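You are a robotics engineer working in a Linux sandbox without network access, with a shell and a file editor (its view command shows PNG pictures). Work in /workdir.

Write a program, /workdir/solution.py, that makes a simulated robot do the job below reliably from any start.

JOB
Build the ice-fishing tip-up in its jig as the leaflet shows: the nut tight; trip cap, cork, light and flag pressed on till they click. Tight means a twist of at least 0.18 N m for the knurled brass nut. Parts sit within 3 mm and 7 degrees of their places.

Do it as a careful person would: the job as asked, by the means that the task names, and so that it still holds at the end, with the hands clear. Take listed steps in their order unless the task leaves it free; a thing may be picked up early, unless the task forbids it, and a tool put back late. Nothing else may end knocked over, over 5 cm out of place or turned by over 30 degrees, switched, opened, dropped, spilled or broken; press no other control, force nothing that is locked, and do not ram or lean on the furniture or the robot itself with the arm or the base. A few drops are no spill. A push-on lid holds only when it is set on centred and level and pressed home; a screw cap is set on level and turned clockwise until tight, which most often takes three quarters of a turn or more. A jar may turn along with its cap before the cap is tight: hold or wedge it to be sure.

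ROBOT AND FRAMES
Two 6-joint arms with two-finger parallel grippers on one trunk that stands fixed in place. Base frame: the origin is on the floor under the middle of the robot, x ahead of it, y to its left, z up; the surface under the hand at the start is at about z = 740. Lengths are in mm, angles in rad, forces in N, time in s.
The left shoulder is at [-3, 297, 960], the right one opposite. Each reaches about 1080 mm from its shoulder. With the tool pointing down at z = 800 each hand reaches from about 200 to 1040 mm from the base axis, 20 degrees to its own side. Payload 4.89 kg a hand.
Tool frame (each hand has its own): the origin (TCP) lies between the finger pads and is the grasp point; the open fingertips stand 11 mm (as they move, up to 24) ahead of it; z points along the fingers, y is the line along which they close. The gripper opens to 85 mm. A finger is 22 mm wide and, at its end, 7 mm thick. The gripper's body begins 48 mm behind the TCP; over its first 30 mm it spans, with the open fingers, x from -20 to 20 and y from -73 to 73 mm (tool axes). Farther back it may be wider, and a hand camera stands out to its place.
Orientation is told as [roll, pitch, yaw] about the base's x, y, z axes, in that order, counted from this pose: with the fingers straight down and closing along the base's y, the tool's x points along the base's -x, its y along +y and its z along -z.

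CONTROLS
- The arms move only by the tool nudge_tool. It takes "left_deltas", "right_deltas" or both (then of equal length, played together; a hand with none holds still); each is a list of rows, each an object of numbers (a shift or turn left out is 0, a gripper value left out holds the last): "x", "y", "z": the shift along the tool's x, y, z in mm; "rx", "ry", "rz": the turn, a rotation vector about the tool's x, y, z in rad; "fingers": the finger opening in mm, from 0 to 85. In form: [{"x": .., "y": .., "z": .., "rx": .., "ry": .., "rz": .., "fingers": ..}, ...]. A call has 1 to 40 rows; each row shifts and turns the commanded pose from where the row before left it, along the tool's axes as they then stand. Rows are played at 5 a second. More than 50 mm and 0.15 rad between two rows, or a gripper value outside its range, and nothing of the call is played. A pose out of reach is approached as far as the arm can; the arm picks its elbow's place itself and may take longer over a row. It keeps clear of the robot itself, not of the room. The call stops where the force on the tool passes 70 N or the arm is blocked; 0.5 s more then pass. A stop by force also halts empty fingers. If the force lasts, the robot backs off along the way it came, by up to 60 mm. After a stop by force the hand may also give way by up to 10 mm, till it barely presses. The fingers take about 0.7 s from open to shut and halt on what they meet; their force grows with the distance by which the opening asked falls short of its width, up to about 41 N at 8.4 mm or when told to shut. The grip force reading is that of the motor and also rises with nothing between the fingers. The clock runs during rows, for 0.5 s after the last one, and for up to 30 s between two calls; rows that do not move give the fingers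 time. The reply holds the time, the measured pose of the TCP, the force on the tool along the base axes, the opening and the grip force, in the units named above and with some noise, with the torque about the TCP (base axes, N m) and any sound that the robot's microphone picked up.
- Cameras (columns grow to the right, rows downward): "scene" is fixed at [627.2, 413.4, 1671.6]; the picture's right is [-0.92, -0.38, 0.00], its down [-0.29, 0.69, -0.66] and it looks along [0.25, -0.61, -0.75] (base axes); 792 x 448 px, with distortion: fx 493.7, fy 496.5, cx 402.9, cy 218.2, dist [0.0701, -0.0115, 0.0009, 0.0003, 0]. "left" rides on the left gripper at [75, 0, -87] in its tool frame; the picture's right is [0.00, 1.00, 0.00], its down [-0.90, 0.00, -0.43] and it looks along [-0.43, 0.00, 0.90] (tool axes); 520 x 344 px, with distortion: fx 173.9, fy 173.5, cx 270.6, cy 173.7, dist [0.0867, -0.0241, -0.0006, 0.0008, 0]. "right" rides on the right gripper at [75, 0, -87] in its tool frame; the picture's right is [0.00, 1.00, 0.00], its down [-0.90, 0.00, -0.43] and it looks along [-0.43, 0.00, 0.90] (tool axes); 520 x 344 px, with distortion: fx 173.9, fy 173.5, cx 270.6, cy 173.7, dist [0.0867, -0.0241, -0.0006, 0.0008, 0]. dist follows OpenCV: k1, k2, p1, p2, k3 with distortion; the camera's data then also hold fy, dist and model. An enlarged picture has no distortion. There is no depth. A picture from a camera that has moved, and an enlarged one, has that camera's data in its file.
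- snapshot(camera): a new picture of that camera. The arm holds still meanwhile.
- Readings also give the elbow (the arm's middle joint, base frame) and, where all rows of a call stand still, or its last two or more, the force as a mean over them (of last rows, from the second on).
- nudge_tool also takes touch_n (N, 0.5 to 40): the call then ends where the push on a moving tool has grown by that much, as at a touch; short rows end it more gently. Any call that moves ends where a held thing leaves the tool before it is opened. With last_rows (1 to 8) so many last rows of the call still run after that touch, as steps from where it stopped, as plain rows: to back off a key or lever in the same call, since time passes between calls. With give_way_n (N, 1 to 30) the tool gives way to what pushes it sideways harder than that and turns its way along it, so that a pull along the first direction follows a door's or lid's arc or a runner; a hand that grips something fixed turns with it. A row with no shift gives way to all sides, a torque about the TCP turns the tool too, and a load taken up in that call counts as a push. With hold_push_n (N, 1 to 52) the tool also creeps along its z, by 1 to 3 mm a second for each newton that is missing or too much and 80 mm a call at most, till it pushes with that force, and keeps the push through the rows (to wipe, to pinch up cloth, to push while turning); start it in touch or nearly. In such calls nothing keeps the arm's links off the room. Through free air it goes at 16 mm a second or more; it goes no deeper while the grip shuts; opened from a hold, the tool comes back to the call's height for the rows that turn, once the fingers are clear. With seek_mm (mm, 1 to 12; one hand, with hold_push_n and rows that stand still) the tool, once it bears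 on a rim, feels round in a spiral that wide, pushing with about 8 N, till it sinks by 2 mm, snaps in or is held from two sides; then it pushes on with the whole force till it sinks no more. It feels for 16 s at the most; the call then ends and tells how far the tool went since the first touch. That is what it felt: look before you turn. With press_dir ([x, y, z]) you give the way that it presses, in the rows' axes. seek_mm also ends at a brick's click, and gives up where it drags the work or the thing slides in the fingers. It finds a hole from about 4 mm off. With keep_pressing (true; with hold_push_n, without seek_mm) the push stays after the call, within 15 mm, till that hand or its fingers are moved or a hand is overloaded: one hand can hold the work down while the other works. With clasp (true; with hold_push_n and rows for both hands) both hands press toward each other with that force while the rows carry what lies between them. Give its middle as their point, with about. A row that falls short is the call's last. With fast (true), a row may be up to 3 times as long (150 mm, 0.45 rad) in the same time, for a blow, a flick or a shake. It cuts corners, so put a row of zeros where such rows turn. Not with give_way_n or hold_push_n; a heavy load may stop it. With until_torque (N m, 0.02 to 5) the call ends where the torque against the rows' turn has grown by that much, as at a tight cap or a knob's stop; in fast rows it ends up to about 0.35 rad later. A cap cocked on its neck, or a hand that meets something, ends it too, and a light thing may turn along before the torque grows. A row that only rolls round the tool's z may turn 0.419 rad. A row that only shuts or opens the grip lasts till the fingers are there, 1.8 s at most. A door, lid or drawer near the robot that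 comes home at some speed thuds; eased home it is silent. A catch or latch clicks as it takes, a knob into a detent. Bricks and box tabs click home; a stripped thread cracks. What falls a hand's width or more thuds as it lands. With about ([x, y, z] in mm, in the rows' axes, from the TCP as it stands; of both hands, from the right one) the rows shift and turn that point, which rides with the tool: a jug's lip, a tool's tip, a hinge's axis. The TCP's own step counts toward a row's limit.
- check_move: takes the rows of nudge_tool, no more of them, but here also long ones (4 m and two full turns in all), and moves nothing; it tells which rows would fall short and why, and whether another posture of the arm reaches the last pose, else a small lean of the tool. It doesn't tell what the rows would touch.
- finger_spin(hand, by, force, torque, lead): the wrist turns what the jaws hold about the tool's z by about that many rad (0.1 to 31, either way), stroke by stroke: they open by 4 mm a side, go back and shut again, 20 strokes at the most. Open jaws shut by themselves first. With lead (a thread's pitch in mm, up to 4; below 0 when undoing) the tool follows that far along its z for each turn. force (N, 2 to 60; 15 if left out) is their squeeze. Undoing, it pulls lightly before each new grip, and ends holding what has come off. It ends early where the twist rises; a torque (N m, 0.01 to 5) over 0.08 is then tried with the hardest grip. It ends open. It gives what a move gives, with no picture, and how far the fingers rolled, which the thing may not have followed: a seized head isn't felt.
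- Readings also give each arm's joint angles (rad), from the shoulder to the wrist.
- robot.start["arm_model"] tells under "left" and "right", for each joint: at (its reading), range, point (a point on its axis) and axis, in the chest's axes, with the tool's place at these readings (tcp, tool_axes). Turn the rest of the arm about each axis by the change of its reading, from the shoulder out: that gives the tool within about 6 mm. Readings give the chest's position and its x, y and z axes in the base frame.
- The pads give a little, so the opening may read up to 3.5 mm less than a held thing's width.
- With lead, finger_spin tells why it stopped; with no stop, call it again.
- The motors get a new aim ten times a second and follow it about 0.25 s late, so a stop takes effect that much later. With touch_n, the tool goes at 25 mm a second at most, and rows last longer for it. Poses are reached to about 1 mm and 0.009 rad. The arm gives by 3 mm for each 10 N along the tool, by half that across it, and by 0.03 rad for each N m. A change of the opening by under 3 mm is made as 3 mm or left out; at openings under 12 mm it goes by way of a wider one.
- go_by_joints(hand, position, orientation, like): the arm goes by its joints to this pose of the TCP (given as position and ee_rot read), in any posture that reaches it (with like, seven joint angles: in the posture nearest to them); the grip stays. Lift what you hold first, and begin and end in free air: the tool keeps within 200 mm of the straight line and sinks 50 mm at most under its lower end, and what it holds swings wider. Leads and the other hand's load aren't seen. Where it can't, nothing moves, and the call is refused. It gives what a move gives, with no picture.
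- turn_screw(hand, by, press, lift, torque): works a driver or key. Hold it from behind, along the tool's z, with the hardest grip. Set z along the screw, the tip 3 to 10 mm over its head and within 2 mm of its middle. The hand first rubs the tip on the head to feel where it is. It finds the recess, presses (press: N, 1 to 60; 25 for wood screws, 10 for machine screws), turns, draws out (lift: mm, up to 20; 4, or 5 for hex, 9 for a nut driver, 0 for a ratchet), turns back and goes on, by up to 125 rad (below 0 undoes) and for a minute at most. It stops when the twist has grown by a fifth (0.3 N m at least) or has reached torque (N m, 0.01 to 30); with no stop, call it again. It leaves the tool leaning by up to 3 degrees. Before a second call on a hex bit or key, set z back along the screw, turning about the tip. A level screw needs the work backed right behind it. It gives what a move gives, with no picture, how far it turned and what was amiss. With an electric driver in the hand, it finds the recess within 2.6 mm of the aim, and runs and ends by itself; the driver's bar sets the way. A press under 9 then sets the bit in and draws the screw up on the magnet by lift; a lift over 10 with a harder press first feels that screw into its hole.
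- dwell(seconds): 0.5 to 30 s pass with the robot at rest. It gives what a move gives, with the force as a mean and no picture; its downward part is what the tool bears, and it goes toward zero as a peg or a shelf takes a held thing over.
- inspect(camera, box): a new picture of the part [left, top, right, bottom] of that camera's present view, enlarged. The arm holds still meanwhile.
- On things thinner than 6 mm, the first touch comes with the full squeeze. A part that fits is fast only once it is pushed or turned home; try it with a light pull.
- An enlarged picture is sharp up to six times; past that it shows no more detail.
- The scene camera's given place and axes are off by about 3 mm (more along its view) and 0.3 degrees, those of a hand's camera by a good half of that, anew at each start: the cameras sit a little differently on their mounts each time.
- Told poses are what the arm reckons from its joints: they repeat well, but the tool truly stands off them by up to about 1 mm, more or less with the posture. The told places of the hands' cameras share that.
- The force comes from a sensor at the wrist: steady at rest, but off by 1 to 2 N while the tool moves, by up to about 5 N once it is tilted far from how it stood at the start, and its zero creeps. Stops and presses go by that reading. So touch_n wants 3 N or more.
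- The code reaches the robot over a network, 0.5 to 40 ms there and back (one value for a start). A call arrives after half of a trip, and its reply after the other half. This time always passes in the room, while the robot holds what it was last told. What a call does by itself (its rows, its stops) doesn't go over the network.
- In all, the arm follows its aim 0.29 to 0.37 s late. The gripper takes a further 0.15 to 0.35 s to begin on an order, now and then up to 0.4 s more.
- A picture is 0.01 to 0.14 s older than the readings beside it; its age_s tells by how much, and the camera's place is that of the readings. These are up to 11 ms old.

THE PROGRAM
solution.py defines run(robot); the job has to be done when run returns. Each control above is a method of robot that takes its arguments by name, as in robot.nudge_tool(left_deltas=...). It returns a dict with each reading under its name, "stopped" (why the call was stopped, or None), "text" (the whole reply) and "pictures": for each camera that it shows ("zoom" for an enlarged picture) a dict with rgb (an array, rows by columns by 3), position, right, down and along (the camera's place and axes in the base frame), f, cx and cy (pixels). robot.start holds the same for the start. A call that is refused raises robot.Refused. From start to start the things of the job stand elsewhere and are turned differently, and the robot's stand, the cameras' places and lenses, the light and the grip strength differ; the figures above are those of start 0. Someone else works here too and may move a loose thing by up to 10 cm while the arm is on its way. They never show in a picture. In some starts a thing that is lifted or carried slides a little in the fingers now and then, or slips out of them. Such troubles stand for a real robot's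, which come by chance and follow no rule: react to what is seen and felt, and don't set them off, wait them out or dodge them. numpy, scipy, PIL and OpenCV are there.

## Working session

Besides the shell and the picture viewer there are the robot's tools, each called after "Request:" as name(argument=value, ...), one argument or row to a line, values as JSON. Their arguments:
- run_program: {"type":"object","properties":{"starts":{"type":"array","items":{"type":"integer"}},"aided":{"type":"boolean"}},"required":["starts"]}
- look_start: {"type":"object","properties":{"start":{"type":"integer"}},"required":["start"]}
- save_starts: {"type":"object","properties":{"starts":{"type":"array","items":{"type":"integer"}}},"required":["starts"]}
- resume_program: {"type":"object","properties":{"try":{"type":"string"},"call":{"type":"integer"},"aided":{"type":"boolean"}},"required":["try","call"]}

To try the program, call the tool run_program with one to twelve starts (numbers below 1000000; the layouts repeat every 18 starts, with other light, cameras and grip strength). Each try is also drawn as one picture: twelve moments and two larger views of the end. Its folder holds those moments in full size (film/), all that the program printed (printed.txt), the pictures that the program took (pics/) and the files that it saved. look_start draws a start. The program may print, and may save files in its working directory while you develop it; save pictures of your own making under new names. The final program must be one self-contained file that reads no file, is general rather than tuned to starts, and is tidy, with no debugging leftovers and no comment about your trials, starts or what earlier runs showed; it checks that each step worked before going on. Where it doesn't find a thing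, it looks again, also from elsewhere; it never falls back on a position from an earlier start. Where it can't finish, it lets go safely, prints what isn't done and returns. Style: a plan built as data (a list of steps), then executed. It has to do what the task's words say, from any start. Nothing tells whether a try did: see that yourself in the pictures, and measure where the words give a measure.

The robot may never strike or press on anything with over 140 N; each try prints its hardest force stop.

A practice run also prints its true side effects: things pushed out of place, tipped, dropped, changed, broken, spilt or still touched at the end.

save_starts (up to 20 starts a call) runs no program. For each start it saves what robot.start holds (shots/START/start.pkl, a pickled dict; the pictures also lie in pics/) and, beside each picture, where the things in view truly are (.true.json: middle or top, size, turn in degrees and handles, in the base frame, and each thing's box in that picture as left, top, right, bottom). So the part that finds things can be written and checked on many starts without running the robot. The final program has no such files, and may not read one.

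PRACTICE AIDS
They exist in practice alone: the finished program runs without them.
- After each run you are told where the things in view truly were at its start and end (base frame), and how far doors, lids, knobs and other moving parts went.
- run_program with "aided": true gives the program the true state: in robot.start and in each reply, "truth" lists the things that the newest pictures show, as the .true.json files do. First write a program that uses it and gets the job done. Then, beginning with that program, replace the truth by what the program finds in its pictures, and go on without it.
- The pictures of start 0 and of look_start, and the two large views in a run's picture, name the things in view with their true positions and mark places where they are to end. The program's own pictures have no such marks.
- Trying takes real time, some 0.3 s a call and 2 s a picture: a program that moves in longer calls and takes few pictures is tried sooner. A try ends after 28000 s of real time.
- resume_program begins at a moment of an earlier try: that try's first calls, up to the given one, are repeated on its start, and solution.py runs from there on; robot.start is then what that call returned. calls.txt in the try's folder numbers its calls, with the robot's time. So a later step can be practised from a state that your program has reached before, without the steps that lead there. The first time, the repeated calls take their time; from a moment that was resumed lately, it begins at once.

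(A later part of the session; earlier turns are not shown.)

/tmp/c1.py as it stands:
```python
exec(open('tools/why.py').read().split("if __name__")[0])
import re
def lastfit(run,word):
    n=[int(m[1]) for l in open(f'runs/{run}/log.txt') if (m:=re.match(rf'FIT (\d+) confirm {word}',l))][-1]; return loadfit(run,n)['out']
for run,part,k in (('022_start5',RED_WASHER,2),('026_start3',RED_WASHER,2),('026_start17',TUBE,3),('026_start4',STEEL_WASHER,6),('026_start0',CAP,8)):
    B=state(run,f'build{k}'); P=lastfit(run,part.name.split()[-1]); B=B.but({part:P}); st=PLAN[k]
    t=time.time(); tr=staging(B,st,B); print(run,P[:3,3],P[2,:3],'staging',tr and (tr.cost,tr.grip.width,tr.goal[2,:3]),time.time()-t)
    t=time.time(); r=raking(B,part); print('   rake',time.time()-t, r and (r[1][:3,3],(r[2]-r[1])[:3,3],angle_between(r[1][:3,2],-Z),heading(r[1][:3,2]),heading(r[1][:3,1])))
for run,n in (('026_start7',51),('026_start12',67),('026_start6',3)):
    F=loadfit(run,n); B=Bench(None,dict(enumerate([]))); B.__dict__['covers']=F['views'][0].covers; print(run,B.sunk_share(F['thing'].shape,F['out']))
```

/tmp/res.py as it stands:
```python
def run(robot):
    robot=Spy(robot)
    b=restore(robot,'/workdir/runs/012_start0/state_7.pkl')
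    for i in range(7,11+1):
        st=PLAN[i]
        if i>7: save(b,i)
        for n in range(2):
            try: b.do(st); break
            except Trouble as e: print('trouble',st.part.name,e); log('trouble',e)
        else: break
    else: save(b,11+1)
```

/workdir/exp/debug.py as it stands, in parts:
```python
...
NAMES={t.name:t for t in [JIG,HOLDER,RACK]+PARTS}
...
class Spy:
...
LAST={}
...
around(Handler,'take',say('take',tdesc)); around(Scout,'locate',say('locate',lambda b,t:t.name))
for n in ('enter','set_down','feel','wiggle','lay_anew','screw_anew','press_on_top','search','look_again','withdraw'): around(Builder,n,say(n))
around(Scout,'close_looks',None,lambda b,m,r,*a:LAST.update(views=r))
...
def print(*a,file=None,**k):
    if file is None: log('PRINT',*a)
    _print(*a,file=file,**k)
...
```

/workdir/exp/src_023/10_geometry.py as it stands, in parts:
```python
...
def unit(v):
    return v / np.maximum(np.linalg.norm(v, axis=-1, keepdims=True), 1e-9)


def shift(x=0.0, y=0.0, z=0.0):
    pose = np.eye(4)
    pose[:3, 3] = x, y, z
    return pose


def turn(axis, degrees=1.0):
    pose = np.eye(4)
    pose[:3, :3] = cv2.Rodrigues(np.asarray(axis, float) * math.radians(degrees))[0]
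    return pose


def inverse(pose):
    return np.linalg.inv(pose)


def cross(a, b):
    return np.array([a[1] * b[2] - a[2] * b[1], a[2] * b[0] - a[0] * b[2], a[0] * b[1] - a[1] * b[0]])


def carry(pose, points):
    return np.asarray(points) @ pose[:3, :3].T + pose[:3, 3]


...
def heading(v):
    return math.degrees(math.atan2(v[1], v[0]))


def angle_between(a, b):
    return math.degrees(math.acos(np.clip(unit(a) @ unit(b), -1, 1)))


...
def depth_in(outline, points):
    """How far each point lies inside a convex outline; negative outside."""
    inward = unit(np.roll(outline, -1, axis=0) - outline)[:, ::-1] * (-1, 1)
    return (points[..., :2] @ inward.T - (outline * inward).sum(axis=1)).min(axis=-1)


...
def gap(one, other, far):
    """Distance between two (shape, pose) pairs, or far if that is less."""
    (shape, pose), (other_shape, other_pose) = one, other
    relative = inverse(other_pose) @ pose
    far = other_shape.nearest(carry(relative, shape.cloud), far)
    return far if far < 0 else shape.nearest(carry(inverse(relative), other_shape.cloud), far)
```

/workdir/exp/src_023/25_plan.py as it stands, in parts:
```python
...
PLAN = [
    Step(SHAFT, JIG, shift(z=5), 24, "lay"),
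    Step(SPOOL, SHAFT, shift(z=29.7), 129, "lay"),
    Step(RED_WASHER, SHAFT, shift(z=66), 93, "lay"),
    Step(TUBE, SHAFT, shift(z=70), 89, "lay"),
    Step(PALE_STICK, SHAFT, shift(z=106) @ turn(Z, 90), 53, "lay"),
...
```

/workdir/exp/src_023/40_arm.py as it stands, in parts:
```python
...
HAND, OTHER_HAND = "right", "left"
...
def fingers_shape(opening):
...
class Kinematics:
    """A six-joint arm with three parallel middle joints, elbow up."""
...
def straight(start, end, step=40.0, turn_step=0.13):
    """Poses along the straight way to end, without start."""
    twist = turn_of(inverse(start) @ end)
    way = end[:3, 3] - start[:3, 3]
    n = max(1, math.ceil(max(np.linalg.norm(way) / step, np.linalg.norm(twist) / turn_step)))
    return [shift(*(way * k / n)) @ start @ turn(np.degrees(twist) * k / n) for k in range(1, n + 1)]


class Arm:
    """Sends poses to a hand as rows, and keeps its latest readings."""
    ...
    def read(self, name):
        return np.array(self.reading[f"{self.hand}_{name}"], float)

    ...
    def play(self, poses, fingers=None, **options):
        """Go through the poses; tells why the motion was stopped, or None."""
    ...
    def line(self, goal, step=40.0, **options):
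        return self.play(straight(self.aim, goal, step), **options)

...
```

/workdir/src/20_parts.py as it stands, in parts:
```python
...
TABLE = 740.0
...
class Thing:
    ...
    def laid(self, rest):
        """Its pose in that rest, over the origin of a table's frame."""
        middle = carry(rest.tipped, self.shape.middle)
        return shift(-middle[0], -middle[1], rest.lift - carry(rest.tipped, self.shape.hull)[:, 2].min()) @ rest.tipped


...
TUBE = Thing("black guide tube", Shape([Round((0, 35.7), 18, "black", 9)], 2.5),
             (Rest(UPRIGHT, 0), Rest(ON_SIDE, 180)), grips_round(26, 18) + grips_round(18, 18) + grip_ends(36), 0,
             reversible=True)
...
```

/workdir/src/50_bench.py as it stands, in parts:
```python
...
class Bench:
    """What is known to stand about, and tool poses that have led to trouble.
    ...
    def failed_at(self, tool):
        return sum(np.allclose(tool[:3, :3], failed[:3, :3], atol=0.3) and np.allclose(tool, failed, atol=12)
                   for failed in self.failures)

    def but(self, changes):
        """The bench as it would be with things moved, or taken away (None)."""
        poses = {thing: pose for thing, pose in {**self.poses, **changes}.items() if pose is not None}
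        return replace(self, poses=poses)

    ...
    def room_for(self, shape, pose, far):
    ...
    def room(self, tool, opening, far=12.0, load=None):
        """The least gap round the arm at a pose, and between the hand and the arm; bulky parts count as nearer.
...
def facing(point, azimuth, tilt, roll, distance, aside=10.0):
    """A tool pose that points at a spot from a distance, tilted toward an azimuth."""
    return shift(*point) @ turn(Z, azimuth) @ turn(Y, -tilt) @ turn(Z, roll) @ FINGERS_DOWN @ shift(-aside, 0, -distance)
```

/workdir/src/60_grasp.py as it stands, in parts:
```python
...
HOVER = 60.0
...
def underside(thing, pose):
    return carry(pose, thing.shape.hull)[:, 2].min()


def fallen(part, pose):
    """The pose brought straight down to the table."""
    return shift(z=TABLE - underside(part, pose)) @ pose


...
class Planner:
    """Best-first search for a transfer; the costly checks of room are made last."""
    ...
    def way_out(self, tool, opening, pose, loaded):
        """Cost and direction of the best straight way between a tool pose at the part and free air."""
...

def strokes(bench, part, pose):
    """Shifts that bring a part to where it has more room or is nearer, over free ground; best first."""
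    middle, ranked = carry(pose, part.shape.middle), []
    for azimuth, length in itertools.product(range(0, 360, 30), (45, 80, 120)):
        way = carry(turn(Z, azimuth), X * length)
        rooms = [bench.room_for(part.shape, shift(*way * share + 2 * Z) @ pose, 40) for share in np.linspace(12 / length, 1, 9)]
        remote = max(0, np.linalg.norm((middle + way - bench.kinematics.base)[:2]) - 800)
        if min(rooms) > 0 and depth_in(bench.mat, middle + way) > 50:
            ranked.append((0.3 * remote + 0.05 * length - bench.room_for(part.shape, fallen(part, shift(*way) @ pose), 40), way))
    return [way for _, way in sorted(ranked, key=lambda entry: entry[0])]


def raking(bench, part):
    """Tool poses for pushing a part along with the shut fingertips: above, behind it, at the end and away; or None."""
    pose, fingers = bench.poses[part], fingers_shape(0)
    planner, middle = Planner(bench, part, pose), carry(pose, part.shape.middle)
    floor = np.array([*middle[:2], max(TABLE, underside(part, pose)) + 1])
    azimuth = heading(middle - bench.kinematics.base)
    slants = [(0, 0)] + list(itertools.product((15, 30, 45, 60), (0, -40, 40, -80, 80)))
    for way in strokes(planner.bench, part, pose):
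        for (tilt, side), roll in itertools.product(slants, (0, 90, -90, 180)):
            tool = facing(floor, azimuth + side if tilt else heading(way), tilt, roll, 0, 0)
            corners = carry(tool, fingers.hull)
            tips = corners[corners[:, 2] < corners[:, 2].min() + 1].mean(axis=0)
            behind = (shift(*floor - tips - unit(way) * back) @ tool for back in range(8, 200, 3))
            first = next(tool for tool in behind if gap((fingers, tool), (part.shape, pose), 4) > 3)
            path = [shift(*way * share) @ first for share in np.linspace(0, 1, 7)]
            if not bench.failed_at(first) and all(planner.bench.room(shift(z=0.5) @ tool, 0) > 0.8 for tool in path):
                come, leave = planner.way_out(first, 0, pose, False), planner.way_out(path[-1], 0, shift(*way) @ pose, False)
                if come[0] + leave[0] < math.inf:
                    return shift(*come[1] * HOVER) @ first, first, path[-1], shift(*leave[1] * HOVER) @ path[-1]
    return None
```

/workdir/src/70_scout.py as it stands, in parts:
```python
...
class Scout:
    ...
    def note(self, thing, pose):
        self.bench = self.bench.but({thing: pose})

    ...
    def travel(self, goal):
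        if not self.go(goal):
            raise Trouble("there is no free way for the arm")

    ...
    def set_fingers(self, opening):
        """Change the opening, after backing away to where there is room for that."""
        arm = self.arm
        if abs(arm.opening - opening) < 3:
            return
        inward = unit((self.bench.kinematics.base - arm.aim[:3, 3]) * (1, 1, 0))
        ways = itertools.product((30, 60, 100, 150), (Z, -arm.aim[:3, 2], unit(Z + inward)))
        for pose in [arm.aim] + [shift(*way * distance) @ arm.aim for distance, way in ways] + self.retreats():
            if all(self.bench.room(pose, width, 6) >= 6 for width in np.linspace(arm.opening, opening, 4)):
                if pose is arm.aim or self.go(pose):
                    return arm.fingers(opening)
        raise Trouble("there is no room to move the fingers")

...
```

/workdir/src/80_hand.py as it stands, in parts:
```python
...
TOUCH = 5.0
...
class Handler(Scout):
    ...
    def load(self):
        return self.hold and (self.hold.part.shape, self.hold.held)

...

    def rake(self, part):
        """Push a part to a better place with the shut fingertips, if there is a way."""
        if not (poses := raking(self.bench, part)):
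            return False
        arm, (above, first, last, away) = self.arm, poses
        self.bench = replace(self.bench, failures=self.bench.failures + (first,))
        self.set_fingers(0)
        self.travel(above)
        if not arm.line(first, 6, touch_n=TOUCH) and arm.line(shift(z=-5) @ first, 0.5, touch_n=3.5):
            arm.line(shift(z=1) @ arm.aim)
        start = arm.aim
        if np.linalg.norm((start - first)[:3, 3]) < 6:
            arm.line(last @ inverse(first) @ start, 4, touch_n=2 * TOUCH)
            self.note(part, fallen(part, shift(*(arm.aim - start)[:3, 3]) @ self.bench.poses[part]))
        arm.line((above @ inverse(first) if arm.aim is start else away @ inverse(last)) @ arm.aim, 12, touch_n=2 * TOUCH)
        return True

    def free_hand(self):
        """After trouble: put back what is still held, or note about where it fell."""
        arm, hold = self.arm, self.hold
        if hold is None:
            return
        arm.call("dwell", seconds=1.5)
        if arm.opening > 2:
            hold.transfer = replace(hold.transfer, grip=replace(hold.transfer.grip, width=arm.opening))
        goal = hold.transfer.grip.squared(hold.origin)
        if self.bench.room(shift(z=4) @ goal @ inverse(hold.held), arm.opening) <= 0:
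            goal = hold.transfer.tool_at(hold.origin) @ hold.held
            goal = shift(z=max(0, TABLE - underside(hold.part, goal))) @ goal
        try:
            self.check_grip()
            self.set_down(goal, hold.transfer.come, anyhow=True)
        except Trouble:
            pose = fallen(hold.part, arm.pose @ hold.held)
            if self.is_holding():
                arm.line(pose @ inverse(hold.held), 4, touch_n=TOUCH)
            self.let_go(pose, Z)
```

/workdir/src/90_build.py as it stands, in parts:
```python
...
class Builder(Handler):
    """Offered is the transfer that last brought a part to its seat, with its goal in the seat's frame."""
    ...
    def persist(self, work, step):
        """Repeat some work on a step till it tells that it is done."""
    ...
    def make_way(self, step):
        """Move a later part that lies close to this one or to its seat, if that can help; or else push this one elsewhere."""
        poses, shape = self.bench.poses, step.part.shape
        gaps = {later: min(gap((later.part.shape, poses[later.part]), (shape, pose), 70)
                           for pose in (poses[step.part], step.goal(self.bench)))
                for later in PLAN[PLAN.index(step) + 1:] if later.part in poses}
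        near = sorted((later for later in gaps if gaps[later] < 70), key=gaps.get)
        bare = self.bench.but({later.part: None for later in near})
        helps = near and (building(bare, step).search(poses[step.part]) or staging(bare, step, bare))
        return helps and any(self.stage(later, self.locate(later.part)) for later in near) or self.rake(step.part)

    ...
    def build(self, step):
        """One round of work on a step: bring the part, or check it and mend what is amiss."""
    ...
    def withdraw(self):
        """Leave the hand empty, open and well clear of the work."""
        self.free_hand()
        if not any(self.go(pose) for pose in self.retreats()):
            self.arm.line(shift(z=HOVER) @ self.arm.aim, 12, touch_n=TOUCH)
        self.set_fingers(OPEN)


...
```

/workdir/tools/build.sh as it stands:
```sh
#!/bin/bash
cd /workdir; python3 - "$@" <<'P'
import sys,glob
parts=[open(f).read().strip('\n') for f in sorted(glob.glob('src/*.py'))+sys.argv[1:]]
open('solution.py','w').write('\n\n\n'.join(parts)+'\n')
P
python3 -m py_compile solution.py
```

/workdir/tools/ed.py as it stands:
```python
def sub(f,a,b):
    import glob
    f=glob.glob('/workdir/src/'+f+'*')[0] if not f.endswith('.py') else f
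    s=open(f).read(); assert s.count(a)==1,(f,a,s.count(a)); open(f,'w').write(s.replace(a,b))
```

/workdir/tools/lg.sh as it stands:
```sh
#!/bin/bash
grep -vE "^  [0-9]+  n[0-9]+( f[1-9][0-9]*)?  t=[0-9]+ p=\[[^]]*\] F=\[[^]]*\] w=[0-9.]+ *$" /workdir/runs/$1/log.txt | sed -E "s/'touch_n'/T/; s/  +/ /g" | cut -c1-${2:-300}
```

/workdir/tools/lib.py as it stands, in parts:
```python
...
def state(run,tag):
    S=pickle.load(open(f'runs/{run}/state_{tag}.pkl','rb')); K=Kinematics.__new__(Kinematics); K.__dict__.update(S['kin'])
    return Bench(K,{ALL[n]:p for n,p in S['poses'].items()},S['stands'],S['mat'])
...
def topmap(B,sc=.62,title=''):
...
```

```bash
cd /workdir; cat > /tmp/e.py <<'E'
exec(open('tools/ed.py').read())
s=open('src/60_grasp.py').read(); i=s.index('def raking(')
s=s[:i]+'''def raking(bench, part):
    """Tool poses for moving a part along with the shut fingertips: above, at it, at the end and away; or None.

    A thin part is dragged by its top, any other is pushed from behind.
    """
    pose, fingers = bench.poses[part], fingers_shape(0)
    planner, middle = Planner(bench, part, pose), carry(pose, part.shape.middle)
    azimuth, bottom = heading(middle - bench.kinematics.base), max(TABLE, underside(part, pose))
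    spot = np.array([*middle[:2], 2 * middle[2] - bottom if part.is_thin else bottom + 4])
    slants = [(0, 0)] + list(itertools.product((15, 30, 45, 60), (0, -40, 40, -80, 80)))
    for way, (tilt, side), roll in itertools.product(strokes(planner.bench, part, pose), slants, (0, 90, -90, 180)):
        tool = facing(spot, azimuth + side if tilt else heading(way), tilt, roll, 0, 0)
        corners = carry(tool, fingers.hull)
        first = shift(*spot - corners[corners[:, 2] < corners[:, 2].min() + 1].mean(axis=0)) @ tool
        while not part.is_thin and gap((fingers, first), (part.shape, pose), 4) < 3:
            first = shift(*-3 * unit(way)) @ first
        path = [shift(*way * share) @ first for share in np.linspace(0, 1, 7)]
        if not bench.failed_at(first) and all(planner.bench.room(tool, 0) > 1.5 for tool in path):
            come, leave = (planner.way_out(tool, 0, tool @ inverse(first) @ pose, False) for tool in (first, path[-1]))
            if come[0] + leave[0] < math.inf:
                return shift(*come[1] * HOVER) @ first, first, path[-1], shift(*leave[1] * HOVER) @ path[-1]
    return None
'''
open('src/60_grasp.py','w').write(s)
s=open('src/80_hand.py').read(); i=s.index('    def rake('); j=s.index('    def free_hand(')
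s=s[:i]+'''    def downward(self, force):
        """Options that keep up a push straight down during a move."""
        return {"hold_push_n": force, "press_dir": [float(v) for v in -self.arm.aim[2, :3]]}

    def rake(self, part):
        """Bring a part to a better place with the shut fingertips, if there is a way."""
        if not (poses := raking(self.bench, part)):
            return False
        arm, (above, first, last, away) = self.arm, poses
        self.bench = replace(self.bench, failures=self.bench.failures + (first,))
        self.set_fingers(0)
        self.travel(above)
        arm.play(straight(above, shift(z=4) @ first, 6) + straight(shift(z=4) @ first, shift(z=-2) @ first, 1), touch_n=TOUCH)
        start, way_back = arm.aim, above @ inverse(first)
        if np.linalg.norm((start - first)[:3, 3]) < 5:
            arm.line(last @ inverse(first) @ start, 4, **self.downward(TOUCH) if part.is_thin else {"touch_n": 2 * TOUCH})
            self.note(part, fallen(part, shift(*(arm.aim - start)[:3, 3]) @ self.bench.poses[part]))
            way_back = away @ inverse(last)
        arm.line(way_back @ arm.aim, 12, touch_n=2 * TOUCH)
        return True

'''+s[j:]
open('src/80_hand.py','w').write(s)
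sub('90','''        arm = self.arm
        arm.play(poses, hold_push_n=force, press_dir=[float(v) for v in -arm.aim[2, :3]], **options)
''','''        self.arm.play(poses, **self.downward(force), **options)
''')
E
python /tmp/e.py; sed -i 's/^    t=time.time(); tr=staging.*$/    print(run,P[:3,3])/' /tmp/c1.py; timeout 550 python /tmp/c1.py
```

```text
022_start5 [ 899.99 -189.21  744.13]
   rake 0.20364689826965332 (array([ 893.61, -186.33,  769.74]), array([-103.92,   60.  ,    0.  ]), 45.0, -24.631234114613118, -24.631234114613115)
026_start3 [ 891.39 -181.86  745.46]
   rake 0.17049670219421387 (array([ 892.42, -182.32,  774.48]), array([-80.,   0.,   0.]), 14.999999999999996, -24.012001751886974, -24.012001751886974)
026_start17 [ 923.76 -355.27  753.82]
   rake 2.808443784713745 (array([ 862.37, -347.01,  770.62]), array([45.,  0.,  0.]), 45.0, 4.966290834854266, -175.03370916514572)
026_start4 [939.38 -78.46 739.52]
   rake 0.10964393615722656 (array([930.75, -75.55, 767.45]), array([-69.28, -40.  ,   0.  ]), 45.0, -18.778760834022002, 71.22123916597799)
026_start0 [ 805.11 -433.92  747.81]
   rake 0.06927919387817383 (array([ 823.62, -431.42,  767.8 ]), array([-45.,   0.,   0.]), 0.0, 0.0, -90.00000000000001)
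026_start7 0.571917808219178
026_start12 0.6048237476808905
026_start6 0.14553014553014554
```

```bash
cd /workdir; cat > exp/resume.py <<'E'
def run(robot):
    robot=Spy(robot); S=pickle.load(open(f'/workdir/runs/{FROM}/state_build{FIRST}.pkl','rb'))
    K=Kinematics.__new__(Kinematics); K.__dict__.update(S['kin'])
    b=Builder.__new__(Builder); arm=b.arm=Arm.__new__(Arm)
    arm.robot,arm.hand,arm.reading,arm.lens,arm.mount,arm.heard=robot,HAND,robot.start,S['lens'],S['mount'],''
    arm.aim=arm.pose
    b.bench=Bench(K,{NAMES[n]:p for n,p in S['poses'].items()},S['stands'],S['mat'])
    if AT is not None: p=PLAN[FIRST].part; b.note(p,shift(*AT,TABLE)@p.laid(p.rests[-1]))
    try:
        for st in PLAN[FIRST:UPTO+1]: b.persist(b.build,st)
    except Trouble as e: print('gave up',e)
    b.withdraw()
E
cat > tools/res.sh <<'E'
#!/bin/bash
# res.sh TRY FIRST LAST "x,y"|None : build a program that resumes from a saved state
cd /workdir; echo "FROM,FIRST,UPTO,AT='$1',$2,$3,($4)" > /tmp/res.py; bash tools/build.sh exp/debug.py exp/resume.py /tmp/res.py
E
sed -i "s/'search','look_again','withdraw'/'search','look_again','withdraw','rake','make_way'/" exp/debug.py
sed -n 270,280p runs/026_start4/log.txt | cut -c1-200; sed -n 154,163p runs/026_start3/log.txt | cut -c1-200;  sed -n 189,198p runs/026_start17/log.txt | cut -c1-200; bash tools/res.sh 026_start4 6 6 939,-78
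```

```text
> enter  [804s]
  261  n6  t=578 p=[893.0, -71.4, 906.4] F=[1.3, 0.2, -0.5] w=22.1 
INJECT drop steel top washer at share 0.34 [893. -71. 906.]
  262  n1 f30  t=580 p=[893.1, -71.3, 906.4] F=[1.5, 0.4, -0.3] w=30.4 heard: thud
  263  n1 f0  t=581 p=[893.1, -71.3, 906.4] F=[1.4, 0.3, -0.3] w=0.0 
PRINT Setback: injected drop.
  264 dwell n0 {'seconds': 1.5} t=583 p=[893.1, -71.3, 906.4] F=[1.6, 0.3, -0.4] w=0.0 
  265  n1 f32  t=584 p=[893.1, -71.3, 906.4] F=[1.3, 0.3, -0.5] w=32.0 
  266  n5 {'touch_n': 10.0} t=588 p=[893.2, -71.2, 965.9] F=[1.1, 0.1, -0.5] w=32.0 
> locate steel top washer [810s]
  267  n1 f85  t=589 p=[893.2, -71.2, 965.9] F=[1.2, 0.3, -0.5] w=85.1 
> enter  [454s]
  146  n12  t=329 p=[892.7, -221.6, 968.8] F=[0.7, -0.3, 0.2] w=27.9 
INJECT drop red drag washer at share 0.79 [ 893. -222.  969.]
  147  n1 f36  t=330 p=[892.8, -221.5, 968.8] F=[0.7, -0.3, 0.1] w=36.3 heard: thud
  148  n1 f0  t=331 p=[892.8, -221.5, 968.8] F=[1.2, 0.3, -0.2] w=0.0 
PRINT Setback: injected drop.
  149 dwell n0 {'seconds': 1.5} t=333 p=[892.8, -221.5, 968.7] F=[0.8, 0.1, -0.2] w=0.0 
  150  n1 f38  t=335 p=[892.8, -221.5, 968.8] F=[1.0, 0.0, -0.1] w=38.0 
  151  n5 {'touch_n': 10.0} t=338 p=[892.6, -221.6, 1028.9] F=[0.9, -0.4, -0.4] w=38.0 
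> locate red drag washer [461s]
> enter  [563s]
  186  n16  t=419 p=[890.7, -380.8, 964.0] F=[-1.4, 0.2, -0.1] w=18.1 
INJECT drop black guide tube at share 0.71 [ 891. -381.  964.]
  187  n1 f26  t=420 p=[891.2, -381.3, 964.2] F=[-1.1, 0.2, 0.0] w=26.5 heard: thud
  188  n1 f0  t=422 p=[891.2, -381.3, 964.2] F=[-0.9, 0.2, 0.1] w=0.0 
PRINT Setback: injected drop.
  189 dwell n0 {'seconds': 1.5} t=424 p=[891.2, -381.3, 964.2] F=[-1.2, 0.0, 0.1] w=0.0 
  190  n1 f28  t=425 p=[891.2, -381.3, 964.2] F=[-1.1, 0.0, -0.1] w=28.1 
  191  n5 {'touch_n': 10.0} t=428 p=[890.7, -381.1, 1024.1] F=[-1.3, 0.4, -0.2] w=28.1 
> locate black guide tube [570s]
```

Request:
resume_program(
  try="026_start4",
  call=266,
  aided=true,
)

```text
start 4: the program ran to its end; ended at 685 s after 40 calls; force stops 0; side effects: none; picture: runs/027_start4/film.png
truly, at the start (base frame, mm): spool shaft middle [910.0, -510.0, 824.0], turned -90.0 degrees; line spool middle [779.0, -445.0, 758.0], turned -78.0 degrees; red drag washer middle [870.0, -40.0, 756.0], turned -90.0 degrees; black guide tube middle [808.0, -542.0, 758.0], turned -161.0 degrees; pale cross stick middle [662.0, -73.0, 750.0], turned -100.0 degrees; orange flag stick middle [814.0, -3.0, 750.0], turned -92.0 degrees; steel top washer middle [870.0, 15.0, 756.0], turned -90.0 degrees; knurled brass nut middle [984.0, -400.0, 747.0], turned -24.0 degrees; black trip cap middle [652.0, -591.0, 749.0], turned 53.0 degrees; red signal flag middle [735.0, -612.0, 746.0], turned 67.0 degrees; green strike light middle [790.0, -343.0, 749.0], turned 93.0 degrees; hook cork middle [725.0, -297.0, 749.0], turned 32.0 degrees
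truly, at the end (base frame, mm): spool shaft middle [890.0, -285.0, 824.0], turned -90.0 degrees; line spool middle [890.0, -285.0, 793.0], turned 41.0 degrees; red drag washer middle [890.0, -285.0, 813.0], turned -82.0 degrees; black guide tube middle [890.0, -284.0, 833.0], turned -131.0 degrees; pale cross stick middle [890.0, -285.0, 861.0], turned -90.0 degrees; orange flag stick middle [890.0, -285.0, 861.0], turned 180.0 degrees; steel top washer middle [890.0, -285.0, 873.0], turned -118.0 degrees; knurled brass nut middle [984.0, -400.0, 747.0], turned -24.0 degrees; black trip cap middle [652.0, -591.0, 749.0], turned 53.0 degrees; red signal flag middle [735.0, -612.0, 746.0], turned 67.0 degrees; green strike light middle [790.0, -343.0, 749.0], turned 93.0 degrees; hook cork middle [725.0, -297.0, 749.0], turned 32.0 degrees
```

```bash
cd /workdir; bash tools/lg.sh 027_start4 260 | head -40; bash tools/res.sh 026_start3 2 2 893,-222
```

```text
STEP 6 steel top washer call 0
> locate steel top washer [313s]
FIT 1 confirm washer moved [ 0.6 -0.8 -0.5] [-0.1 0. -0. ] edge 0.65/0.45 at [939.7 -78.8 739.5] err [-0.4 0.2 -0.6] n1 score 0.64 up [-0. -0. 1.]
> make_way [323s]
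> rake [323s]
 6 n1 f0 t=602 p=[919.0, -67.2, 827.8] F=[1.2, -1.4, 0.1] w=0.0 
 8 n16 {T: 5.0} t=608 p=[931.4, -75.3, 767.8] F=[2.0, -2.1, 1.7] w=0.0 stopped in row 16: TOUCH
 9 n21 {'hold_push_n': 5.0, 'press_dir': [0.71, -0.0, 0.71]} t=613 p=[861.6, -115.9, 768.1] F=[3.4, -0.4, 4.4] w=0.0 
 10 n5 {T: 10.0} t=616 p=[860.8, -116.0, 826.0] F=[2.0, -1.5, 0.0] w=0.0 
> locate steel top washer [336s]
FIT 2 confirm washer moved [ 1.1 -0.2 -0.5] [ 0. 0. -0.] edge 0.85/0.79 at [ 871.4 -119. 739.5] err [ 0.4 0. -0.6] n1 score 0.85 up [-0. -0. 1.]
> take steel top washer cost 5.7 w22 tilt 23/22 slide 4.0 goal [ 890. -284.5 870.6] [346s]
FIT 3 hover washer moved [0.1 0.3 0. ] [ 0. 0. -0.] edge 0.44/0.14 at [ 871.6 -118.7 739.5] err [ 0.5 0.3 -0.6] 
 20 n11 {T: 7.0} t=645 p=[870.3, -118.4, 767.2] F=[1.2, -0.9, 1.1] w=37.6 
 21 n10 {T: 3.5} t=647 p=[870.0, -118.4, 765.0] F=[1.6, -0.9, 1.8] w=37.6 stopped in row 9: TOUCH
 23 n1 f0 t=650 p=[870.2, -118.0, 766.3] F=[1.3, -1.5, 1.1] w=21.4 
FIT 4 learn washer moved [ 0. -0.3 0. ] [-0. 0. 0.] edge 0.90/0.79 at [ 871.6 -118.6 739.5] err [ 0.5 0.4 -0.6] misread [ 0. -0. 0.4] None
> enter [358s]
FIT 5 slide washer moved [ 0. 0. -0.] [ 0. 0. -0.] edge 0.90/0.84 at [ 889.8 -285. 915. ] err [-0.3 -0. -1.1] shift 0.1
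 31 n18 {T: 5.0} t=665 p=[888.2, -283.4, 917.8] F=[1.6, -0.9, 0.5] w=21.4 
 lower [21] from [ 0.2 0.3 38.4] lean [ 0.1 -0. 0.2] height 20.3
 32 n6 {T: 8.0} t=666 p=[887.9, -283.3, 901.7] F=[1.4, -0.7, 0.0] w=21.4 
 lower [4. 8. 3.] from [-0.3 0.5 20.3] lean [ 0.1 -0. 0.2] height 4.2
 34 n5 {T: 10.0} t=671 p=[887.9, -283.3, 961.9] F=[1.5, -1.3, -0.4] w=32.3 
FIT 6 seat washer moved [ 0.5 -0.2 -1.3] [ 0.2 -0. -0. ] edge 0.97/0.90 at [ 890.5 -284.7 869.3] err [ 0.4 0.3 -1.8] askew False fastened False
> withdraw [384s]
```

Request:
resume_program(
  try="026_start3",
  call=151,
  aided=true,
)

```text
start 3: the program ran to its end; ended at 531 s after 76 calls; force stops 0; side effects: none; picture: runs/028_start3/film.png
truly, at the start (base frame, mm): spool shaft middle [910.0, -460.0, 824.0], turned -90.0 degrees; line spool middle [706.0, -604.0, 758.0], turned 113.0 degrees; red drag washer middle [870.0, 10.0, 756.0], turned -90.0 degrees; black guide tube middle [728.0, -181.0, 758.0], turned -142.0 degrees; pale cross stick middle [683.0, 133.0, 750.0], turned 66.0 degrees; orange flag stick middle [783.0, 23.0, 750.0], turned -93.0 degrees; steel top washer middle [869.0, 56.0, 756.0], turned -90.0 degrees; knurled brass nut middle [845.0, -442.0, 747.0], turned -146.0 degrees; black trip cap middle [795.0, -246.0, 749.0], turned -175.0 degrees; red signal flag middle [980.0, -663.0, 746.0], turned -21.0 degrees; green strike light middle [866.0, -626.0, 749.0], turned 66.0 degrees; hook cork middle [643.0, -307.0, 749.0], turned 168.0 degrees
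truly, at the end (base frame, mm): spool shaft middle [890.0, -235.0, 824.0], turned -90.0 degrees; line spool middle [890.0, -235.0, 793.0], turned -95.0 degrees; red drag washer middle [890.0, -235.0, 813.0], turned -91.0 degrees; black guide tube middle [728.0, -181.0, 758.0], turned -142.0 degrees; pale cross stick middle [683.0, 133.0, 750.0], turned 66.0 degrees; orange flag stick middle [783.0, 23.0, 750.0], turned -93.0 degrees; steel top washer middle [869.0, 56.0, 756.0], turned -90.0 degrees; knurled brass nut middle [845.0, -442.0, 747.0], turned -146.0 degrees; black trip cap middle [758.0, -311.0, 749.0], turned 16.0 degrees; red signal flag middle [980.0, -663.0, 747.0], turned -21.0 degrees; green strike light middle [866.0, -626.0, 749.0], turned 66.0 degrees; hook cork middle [643.0, -307.0, 749.0], turned 168.0 degrees
Setback: the red drag washer wasn't grasped.
```

```bash
cd /workdir; bash tools/lg.sh 028_start3 260 | head -40; bash tools/res.sh 026_start17 3 3 891,-381
```

```text
STEP 2 red drag washer call 0
> locate red drag washer [163s]
FIT 1 confirm washer moved [0. 0. 0.] [0. 0. 0.] edge 0.00/0.00 at [ 893.1 -222. 740. ] err [ 2. -40. -5.1] n1 score 0.00 up [0. 0. 1.]
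> search [178s]
FIT 2 confirm washer moved [ 0.9 -2.2 -6.5] [ 0.1 0. -0. ] edge 0.94/0.91 at [ 891.2 -181.8 745.4] err [0.1 0.2 0.3] n2 score 0.94 up [-0. 0. 1.]
> make_way [208s]
> rake [208s]
 17 n1 f0 t=396 p=[814.5, -158.7, 797.8] F=[-2.0, -0.1, -2.1] w=0.0 
 20 n16 {T: 5.0} t=410 p=[892.7, -182.8, 772.9] F=[-0.9, -0.4, 1.1] w=0.0 
 21 n21 {'hold_push_n': 5.0, 'press_dir': [0.0, -0.26, 0.97]} t=414 p=[812.5, -181.3, 764.0] F=[-0.4, -0.3, 0.5] w=0.0 
 22 n5 {T: 10.0} t=418 p=[812.5, -181.5, 823.4] F=[-1.5, 0.2, -0.9] w=0.0 
> locate red drag washer [231s]
FIT 3 confirm washer moved [3.4 1.2 0.3] [-0. -0. 0.] edge 0.07/0.01 at [ 814.7 -180.3 740.3] err [-28.4 -2.3 -2.8] n1 score 0.00 up [0. 0. 1.]
> search [242s]
FIT 4 confirm washer moved [0.4 0.1 0.8] [ -0. -0. 180.] edge 0.68/0.46 at [ 843.2 -178.9 742.7] err [ 0.3 -0.9 -0.4] n4 score 0.68 up [0. 0. 1.]
> take red drag washer cost 4.0 w28 tilt 23/23 slide 4.0 goal [ 890.4 -236. 811.8] [251s]
FIT 5 hover washer moved [-0.2 -0.1 2.6] [-0. -0. 0.] edge 0.39/0.12 at [ 843. -179. 745.3] err [ 0.1 -1. 2.2] 
 41 n11 {T: 7.0} t=460 p=[838.0, -178.8, 769.2] F=[-1.3, 0.4, -0.8] w=43.7 
 43 n1 f0 t=462 p=[836.8, -178.8, 770.9] F=[-2.1, 0.2, 2.4] w=0.0 
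PRINT Setback: the red drag washer wasn't grasped.
> locate red drag washer [261s]
FIT 6 confirm washer moved [ 2.7 2.8 -2.7] [ 4.5 -12.8 -32.6] edge 0.95/0.92 at [ 846.2 -176.2 742.7] err [ 0.8 -0.3 -0.4] n1 score 0.82 up [-0.2 -0.1 1. ]
> take red drag washer cost 6.7 w28 tilt 45/32 slide 4.0 goal [ 890.4 -236. 811.9] [272s]
FIT 7 hover washer moved [-0. -0. 0.6] [-0. -0. -0.7] edge 0.76/0.54 at [ 846.1 -176.2 743.3] err [ 0.8 -0.3 0.2] 
 54 n11 {T: 7.0} t=491 p=[835.3, -175.2, 769.0] F=[-2.3, -0.5, -1.9] w=44.7 
 58 n10 {T: 3.5} t=496 p=[834.7, -174.5, 765.1] F=[-1.2, -1.1, -1.2] w=44.7 stopped in row 10: TOUCH
 60 n1 f0 t=499 p=[834.6, -174.4, 765.9] F=[-1.9, -0.7, -2.0] w=27.9 
FIT 8 learn washer moved [-0. -0. -0.] [ 0. -0. -0.] edge 0.86/0.74 at [ 846.2 -176.3 743.3] err [ 0.8 -0.4 0.2] misread [ 0.2 0. -0.5] None
> enter [287s]
FIT 9 slide washer moved [-0. 0. 0.] [0. 0. 0.] edge 0.79/0.68 at [ 889.2 -235.9 917.6] err [0.2 0.1 0.5] shift 0.1
 67 n17 {T: 5.0} t=511 p=[884.7, -238.1, 918.6] F=[-0.8, 0.1, -1.3] w=27.9 
 lower [81] from [ 0.3 -0.3 97.8] lean [0.1 0.2 0.1] height 82.1
 68 n27 {T: 8.0} t=517 p=[882.6, -238.0, 840.8] F=[-0.6, 0.6, -0.9] w=27.9 
 lower [4. 8. 3.] from [ 0.3 -0.4 82.1] lean [0.1 0.2 0.1] height 4.3
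 70 n5 {T: 10.0} t=521 p=[882.8, -238.1, 900.5] F=[-1.4, 0.0, -1.1] w=37.6 
FIT 10 seat washer moved [-0.1 0.4 -2.6] [ 0.1 -0.1 -0. ] edge 0.78/0.48 at [ 890.3 -235.6 809.2] err [ 0.2 -0.6 -1.9] askew False fastened False
> withdraw [312s]
```

Request:
resume_program(
  try="026_start17",
  call=191,
  aided=true,
)

```text
start 17: the program ran to its end; ended at 826 s after 96 calls; force stops 0; side effects: none; picture: runs/029_start17/film.png
truly, at the start (base frame, mm): spool shaft middle [910.0, -510.0, 824.0], turned -90.0 degrees; line spool middle [960.0, -757.0, 758.0], turned 70.0 degrees; red drag washer middle [870.0, -40.0, 756.0], turned -90.0 degrees; black guide tube middle [808.0, -693.0, 758.0], turned -148.0 degrees; pale cross stick middle [751.0, -155.0, 750.0], turned 107.0 degrees; orange flag stick middle [649.0, -145.0, 750.0], turned 97.0 degrees; steel top washer middle [870.0, 11.0, 756.0], turned -93.0 degrees; knurled brass nut middle [972.0, -573.0, 747.0], turned 73.0 degrees; black trip cap middle [827.0, -506.0, 749.0], turned -102.0 degrees; red signal flag middle [723.0, -618.0, 746.0], turned 33.0 degrees; green strike light middle [799.0, -593.0, 749.0], turned -19.0 degrees; hook cork middle [800.0, -306.0, 749.0], turned 40.0 degrees
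truly, at the end (base frame, mm): spool shaft middle [890.0, -285.0, 824.0], turned -90.0 degrees; line spool middle [891.0, -285.0, 793.0], turned 101.0 degrees; red drag washer middle [890.0, -285.0, 813.0], turned 178.0 degrees; black guide tube middle [1064.0, -234.0, 749.0], turned 40.0 degrees; pale cross stick middle [751.0, -155.0, 750.0], turned 107.0 degrees; orange flag stick middle [649.0, -145.0, 750.0], turned 97.0 degrees; steel top washer middle [870.0, 11.0, 756.0], turned -93.0 degrees; knurled brass nut middle [972.0, -573.0, 747.0], turned 73.0 degrees; black trip cap middle [827.0, -506.0, 749.0], turned -102.0 degrees; red signal flag middle [723.0, -618.0, 746.0], turned 33.0 degrees; green strike light middle [799.0, -593.0, 749.0], turned -19.0 degrees; hook cork middle [800.0, -306.0, 749.0], turned 40.0 degrees
Setback: there is no way to take the black guide tube.
Setback: there is no way to take the black guide tube.
Setback: there is no way to take the black guide tube.
Setback: there is no way to take the black guide tube.
Setback: there is no way to take the black guide tube.
Setback: there is no way to take the black guide tube.
Setback: there is no way to take the black guide tube.
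Setback: there is no way to take the black guide tube.
Setback: there is no way to take the black guide tube.
Setback: there is no way to take the black guide tube.
gave up the black guide tube can't be put in place
```

```bash
cd /workdir; bash tools/lg.sh 029_start17 260 | head -70
```

```text
STEP 3 black guide tube call 0
> locate black guide tube [220s]
FIT 1 confirm tube moved [-2.2 -3.1 0. ] [-0. 0. -4.8] edge 0.25/0.20 at [ 871. -382.7 748.9] err [-19.2 -38.1 -5. ] n1 score 0.00 up [-1. -0. -0.]
> search [241s]
FIT 2 confirm tube moved [0.5 0.4 4.1] [ -0. 0. 179.8] edge 0.94/0.90 at [ 892.6 -337.6 754.3] err [ 0.1 -0.4 0.4] n2 score 0.94 up [-1. -0. -0.]
> make_way [340s]
> rake [340s]
 20 n1 f0 t=496 p=[909.0, -321.7, 910.8] F=[-0.1, 0.3, -0.5] w=0.0 
 22 n16 {T: 5.0} t=502 p=[866.8, -347.2, 772.2] F=[-1.3, 0.4, 0.9] w=0.0 
 23 n12 {T: 10.0} t=505 p=[911.9, -346.6, 771.8] F=[-1.0, 0.2, 0.4] w=0.0 
 24 n6 {T: 10.0} t=509 p=[881.4, -349.2, 823.2] F=[-1.4, 0.2, 0.5] w=0.0 
> locate black guide tube [364s]
FIT 3 confirm tube moved [-6.1 -1.3 0.2] [ 0. 0. -0.5] edge 0.04/0.03 at [ 931.5 -338.8 749.1] err [-117. -113.8 0.1] n1 score 0.00 up [-1. -0. -0.]
> search [378s]
FIT 4 confirm tube moved [-0.2 -1.1 0. ] [ -0.1 0.1 -180. ] edge 0.88/0.54 at [1052.5 -220.4 748.5] err [-0. -0.1 -0.5] n2 score 0.88 up [-1. -0. -0.]
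> make_way [398s]
> rake [398s]
PRINT Setback: there is no way to take the black guide tube.
> locate black guide tube [402s]
FIT 5 confirm tube moved [-0.1 0.1 0.3] [0. 0. 0.] edge 0.95/0.87 at [1052.4 -220.4 748.8] err [-0.1 -0. -0.2] n1 score 0.95 up [-1. -0. -0.]
> make_way [426s]
> rake [426s]
PRINT Setback: there is no way to take the black guide tube.
> locate black guide tube [430s]
FIT 6 confirm tube moved [ 0. -0.1 0.1] [0.1 0. 0.1] edge 0.97/0.88 at [1052.4 -220.5 748.9] err [-0.1 -0.2 -0.1] n1 score 0.97 up [-1. -0. -0.]
> make_way [457s]
> rake [457s]
PRINT Setback: there is no way to take the black guide tube.
> locate black guide tube [462s]
FIT 7 confirm tube moved [ 0.1 0. -0.4] [ 0. 0. -0.] edge 0.93/0.86 at [1052.6 -220.5 748.6] err [ 0. -0.1 -0.5] n1 score 0.93 up [-1. -0. -0.]
> make_way [486s]
> rake [486s]
PRINT Setback: there is no way to take the black guide tube.
> look_again [491s]
> locate black guide tube [517s]
FIT 8 confirm tube moved [-0.3 -0.1 0.1] [ 0. 0. -0.] edge 0.94/0.86 at [1052.3 -220.5 748.6] err [-0.3 -0.2 -0.4] n1 score 0.94 up [-1. -0. -0.]
> make_way [534s]
> rake [534s]
PRINT Setback: there is no way to take the black guide tube.
> locate black guide tube [539s]
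FIT 9 confirm tube moved [ 0.1 -0. -0.1] [0. 0. 0.1] edge 0.91/0.87 at [1052.4 -220.5 748.6] err [-0.1 -0.2 -0.4] n1 score 0.91 up [-1. -0. -0.]
> make_way [561s]
> rake [561s]
PRINT Setback: there is no way to take the black guide tube.
> locate black guide tube [565s]
FIT 10 confirm tube moved [0. 0.1 0.4] [0. 0. 0.1] edge 0.92/0.84 at [1052.4 -220.5 749. ] err [-0.1 -0.1 -0. ] n1 score 0.92 up [-1. -0. -0.]
> make_way [589s]
> rake [589s]
PRINT Setback: there is no way to take the black guide tube.
> locate black guide tube [593s]
FIT 11 confirm tube moved [-0.1 -0. -0.1] [ 0. 0. -0.1] edge 0.97/0.88 at [1052.4 -220.5 748.9] err [-0.2 -0.2 -0.1] n1 score 0.97 up [-1. -0. -0.]
> make_way [618s]
> rake [618s]
PRINT Setback: there is no way to take the black guide tube.
> locate black guide tube [623s]
FIT 12 confirm tube moved [ 0. -0.1 0.1] [0. 0. 0.1] edge 0.97/0.89 at [1052.4 -220.6 749.1] err [-0.1 -0.2 -0. ] n1 score 0.97 up [-1. -0. -0.]
> make_way [647s]
> rake [647s]
PRINT Setback: there is no way to take the black guide tube.
> locate black guide tube [652s]
FIT 13 confirm tube moved [ 0.1 -0. -0.3] [ 0. 0. -0.1] edge 0.94/0.88 at [1052.5 -220.6 748.8] err [-0.1 -0.2 -0.3] n1 score 0.94 up [-1. -0. -0.]
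> make_way [675s]
> rake [675s]
PRINT Setback: there is no way to take the black guide tube.
PRINT gave up the black guide tube can't be put in place
> withdraw [679s]
```

```bash
cd /workdir; cat > /tmp/e.py <<'E'
exec(open('tools/ed.py').read())
s=open('src/60_grasp.py').read(); i=s.index('def strokes(')
s=s[:i]+'''def strokes(bench, part, pose):
    """Shifts that bring a part over free ground to where it has more room or is nearer; best first.

    A round part that lies on its side is best drawn along its axis.
    """
    middle, ranked = carry(pose, part.shape.middle), []
    for azimuth, length in itertools.product(range(0, 360, 30), (45, 80, 120)):
        way = carry(turn(Z, heading(pose[:3, 2]) + azimuth), X * length)
        rooms = [bench.room_for(part.shape, shift(*way * share + 2 * Z) @ pose, 1) for share in np.linspace(12 / length, 1, 9)]
        if min(rooms) > 0 and depth_in(bench.mat, middle + way) > 50:
            remote = max(0, np.linalg.norm((middle + way - bench.kinematics.base)[:2]) - 800)
            rolling = abs(cross(unit(way), pose[:3, 2])[2])
            room = bench.room_for(part.shape, fallen(part, shift(*way) @ pose), 40)
            ranked.append((0.3 * remote + 0.05 * length + 40 * rolling - room, way))
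    return [way for _, way in sorted(ranked, key=lambda entry: entry[0])]


def dragging(bench, part):
    """Tool poses for drawing a part along under the shut fingertips: above, on it, at the end and away; or None."""
    pose, fingers = bench.poses[part], fingers_shape(0)
    planner, middle, skin = Planner(bench, part, pose), carry(pose, part.shape.middle), carry(pose, part.shape.cloud)
    top = skin[skin[:, 2] > skin[:, 2].max() - 0.7].mean(axis=0)
    azimuth = heading(middle - bench.kinematics.base)
    slants = [(0, 0)] + list(itertools.product((15, 30, 45, 60), (0, -40, 40, -80, 80)))
    for way, (tilt, side), roll in itertools.product(strokes(planner.bench, part, pose), slants, (0, 90, -90, 180)):
        tool = facing(top, azimuth + side, tilt, roll, 0, 0)
        corners = carry(tool, fingers.hull)
        first = shift(*top - corners[corners[:, 2] < corners[:, 2].min() + 1].mean(axis=0)) @ tool
        path = [shift(*way * share) @ first for share in np.linspace(0, 1, 7)]
        if not bench.failed_at(first) and all(planner.bench.room(tool, 0) > 1.5 for tool in path):
            come, leave = (planner.way_out(tool, 0, tool @ inverse(first) @ pose, False) for tool in (first, path[-1]))
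            if come[0] + leave[0] < math.inf:
                return shift(*come[1] * HOVER) @ first, first, path[-1], shift(*leave[1] * HOVER) @ path[-1]
    return None
'''
open('src/60_grasp.py','w').write(s)
sub('80','''    def rake(self, part):
        """Bring a part to a better place with the shut fingertips, if there is a way."""
        if not (poses := raking(self.bench, part)):''','''    def drag(self, part):
        """Draw a part to a better place under the shut fingertips, if there is a way."""
        if not (poses := dragging(self.bench, part)):''')
sub('80','''**self.downward(TOUCH) if part.is_thin else {"touch_n": 2 * TOUCH})''','''**self.downward(TOUCH))''')
sub('90','self.rake(','self.drag(')
sub('90','or else push this one elsewhere','or else drag this one away')
E
python /tmp/e.py; sed -i "s/'rake'/'drag'/" exp/debug.py; sed -i 's/raking/dragging/' /tmp/c1.py; cat >> /tmp/c1.py <<'E'
B=state('026_start17','build3'); P=lastfit('029_start17','tube'); B=B.but({TUBE:P}); r=dragging(B,TUBE); print(r and (r[1][:3,3],(r[2]-r[1])[:3,3],angle_between(r[1][:3,2],-Z)))
cv2.imwrite('/tmp/maps.png',topmap(B)[:,:,::-1])
E
timeout 550 python /tmp/c1.py; cat tools/why.py
```

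```text
022_start5 [ 899.99 -189.21  744.13]
   rake 0.19925832748413086 (array([ 893.68, -186.33,  769.71]), array([-108.08,   52.15,    0.  ]), 45.0, -24.631234114613118, -24.631234114613115)
026_start3 [ 891.39 -181.86  745.46]
   rake 0.17223691940307617 (array([ 886.39, -179.66,  773.63]), array([-107.63,  -53.06,    0.  ]), 29.999999999999993, -24.012001751886974, -24.012001751886974)
026_start17 [ 923.76 -355.27  753.82]
   rake 0.14401602745056152 (array([ 902.87, -346.87,  786.91]), array([-120.  ,   -0.44,    0.  ]), 29.999999999999993, 4.966290834854265, -175.03370916514572)
026_start4 [939.38 -78.46 739.52]
   rake 0.0859837532043457 (array([930.84, -75.55, 767.93]), array([-116.56,  -28.54,    0.  ]), 45.0, -18.778760834022002, 71.22123916597799)
026_start0 [ 805.11 -433.92  747.81]
   rake 0.03185296058654785 (array([ 796.99, -431.67,  779.21]), array([ 43.18, -12.66,   0.  ]), 0.0, 0.0, 89.11165154687043)
026_start7 0.571917808219178
026_start12 0.6048237476808905
026_start6 0.14553014553014554
None
exec(open('tools/lib.py').read())
import collections
def why(B,part,top=12):
    pose=B.poses[part]; P=Planner(B,part,shift(700,-400,740)@part.laid(part.rests[0]))
    res=[]; c=collections.Counter()
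    for grip,tool,cost in holds(part,pose,part.grips,False):
        s=strain(B.kinematics,tool)
        if s==math.inf: c['reach']+=1; continue
        tr=P.taking(Transfer(cost+s,grip,inverse(tool)@grip.squared(pose)),pose)
        w=grip.width+(9 if grip.skew is None else 18); f=fingers_shape(round(w))
        rs=dict(head=P.bench.headroom(f,tool)-.8,fing=P.bench.room_for(f,tool,7),body=min(P.bench.headroom(GRIPPER_BODY,tool),P.bench.room_for(GRIPPER_BODY,tool,12))-5,arm=P.bench.room(tool,w,7),own=2*gap((f,tool),(part.shape,pose),3.5))
        r=next((k for k,v in rs.items() if v<(0 if k=='head' else .8)),'ok' if tr.cost<99 else 'way/squared'); c[r]+=1
        if grip.skew is None or tr.cost<99: res.append((tr.cost,-rs['fing'],cost,s,grip.width,grip.frame[2,3],grip.skew is not None,angle_between(tool[:3,2],-Z),heading(tool[:3,2]),tool[2,3],r))
    print(part.name,c); res.sort()
    for r in res[:top]: print(np.round(r[:-1],1),r[-1])
if __name__=='__main__' and len(sys.argv)>3:
    B=state(sys.argv[1],sys.argv[2])
    for n in sys.argv[3:]: why(B,eval(n))
```

View /tmp/maps.png

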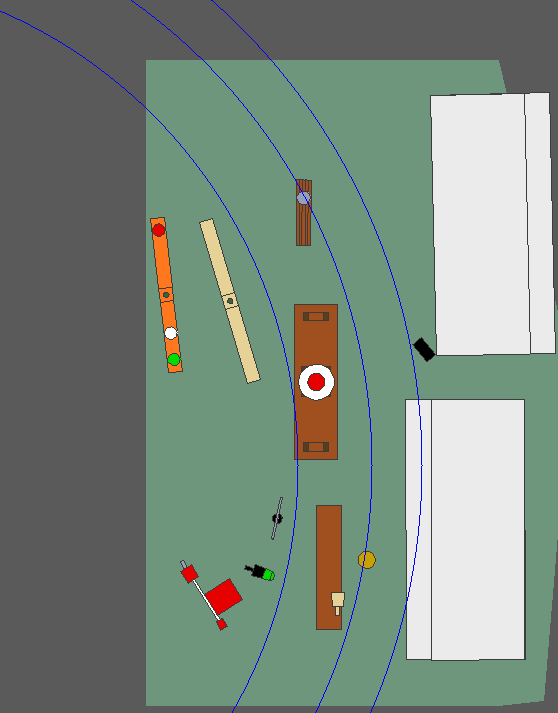

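```bash
cd /workdir; bash tools/res.sh 026_start17 3 3 891,-381
```

```text
(no output)
```

Request:
resume_program(
  try="026_start17",
  call=191,
  aided=true,
)

```text
start 17: the program ran to its end; ended at 693 s after 81 calls; force stops 0; side effects: none; picture: runs/030_start17/film.png
truly, at the start (base frame, mm): spool shaft middle [910.0, -510.0, 824.0], turned -90.0 degrees; line spool middle [960.0, -757.0, 758.0], turned 70.0 degrees; red drag washer middle [870.0, -40.0, 756.0], turned -90.0 degrees; black guide tube middle [808.0, -693.0, 758.0], turned -148.0 degrees; pale cross stick middle [751.0, -155.0, 750.0], turned 107.0 degrees; orange flag stick middle [649.0, -145.0, 750.0], turned 97.0 degrees; steel top washer middle [870.0, 11.0, 756.0], turned -93.0 degrees; knurled brass nut middle [972.0, -573.0, 747.0], turned 73.0 degrees; black trip cap middle [827.0, -506.0, 749.0], turned -102.0 degrees; red signal flag middle [723.0, -618.0, 746.0], turned 33.0 degrees; green strike light middle [799.0, -593.0, 749.0], turned -19.0 degrees; hook cork middle [800.0, -306.0, 749.0], turned 40.0 degrees
truly, at the end (base frame, mm): spool shaft middle [890.0, -285.0, 824.0], turned -90.0 degrees; line spool middle [891.0, -285.0, 793.0], turned 101.0 degrees; red drag washer middle [890.0, -285.0, 813.0], turned 178.0 degrees; black guide tube middle [890.0, -286.0, 833.0], turned 33.0 degrees; pale cross stick middle [751.0, -155.0, 750.0], turned 107.0 degrees; orange flag stick middle [649.0, -145.0, 750.0], turned 97.0 degrees; steel top washer middle [870.0, 11.0, 756.0], turned -93.0 degrees; knurled brass nut middle [972.0, -573.0, 747.0], turned 73.0 degrees; black trip cap middle [827.0, -506.0, 749.0], turned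 -102.0 degrees; red signal flag middle [723.0, -618.0, 746.0], turned 33.0 degrees; green strike light middle [799.0, -593.0, 749.0], turned -19.0 degrees; hook cork middle [800.0, -307.0, 749.0], turned 41.0 degrees
```

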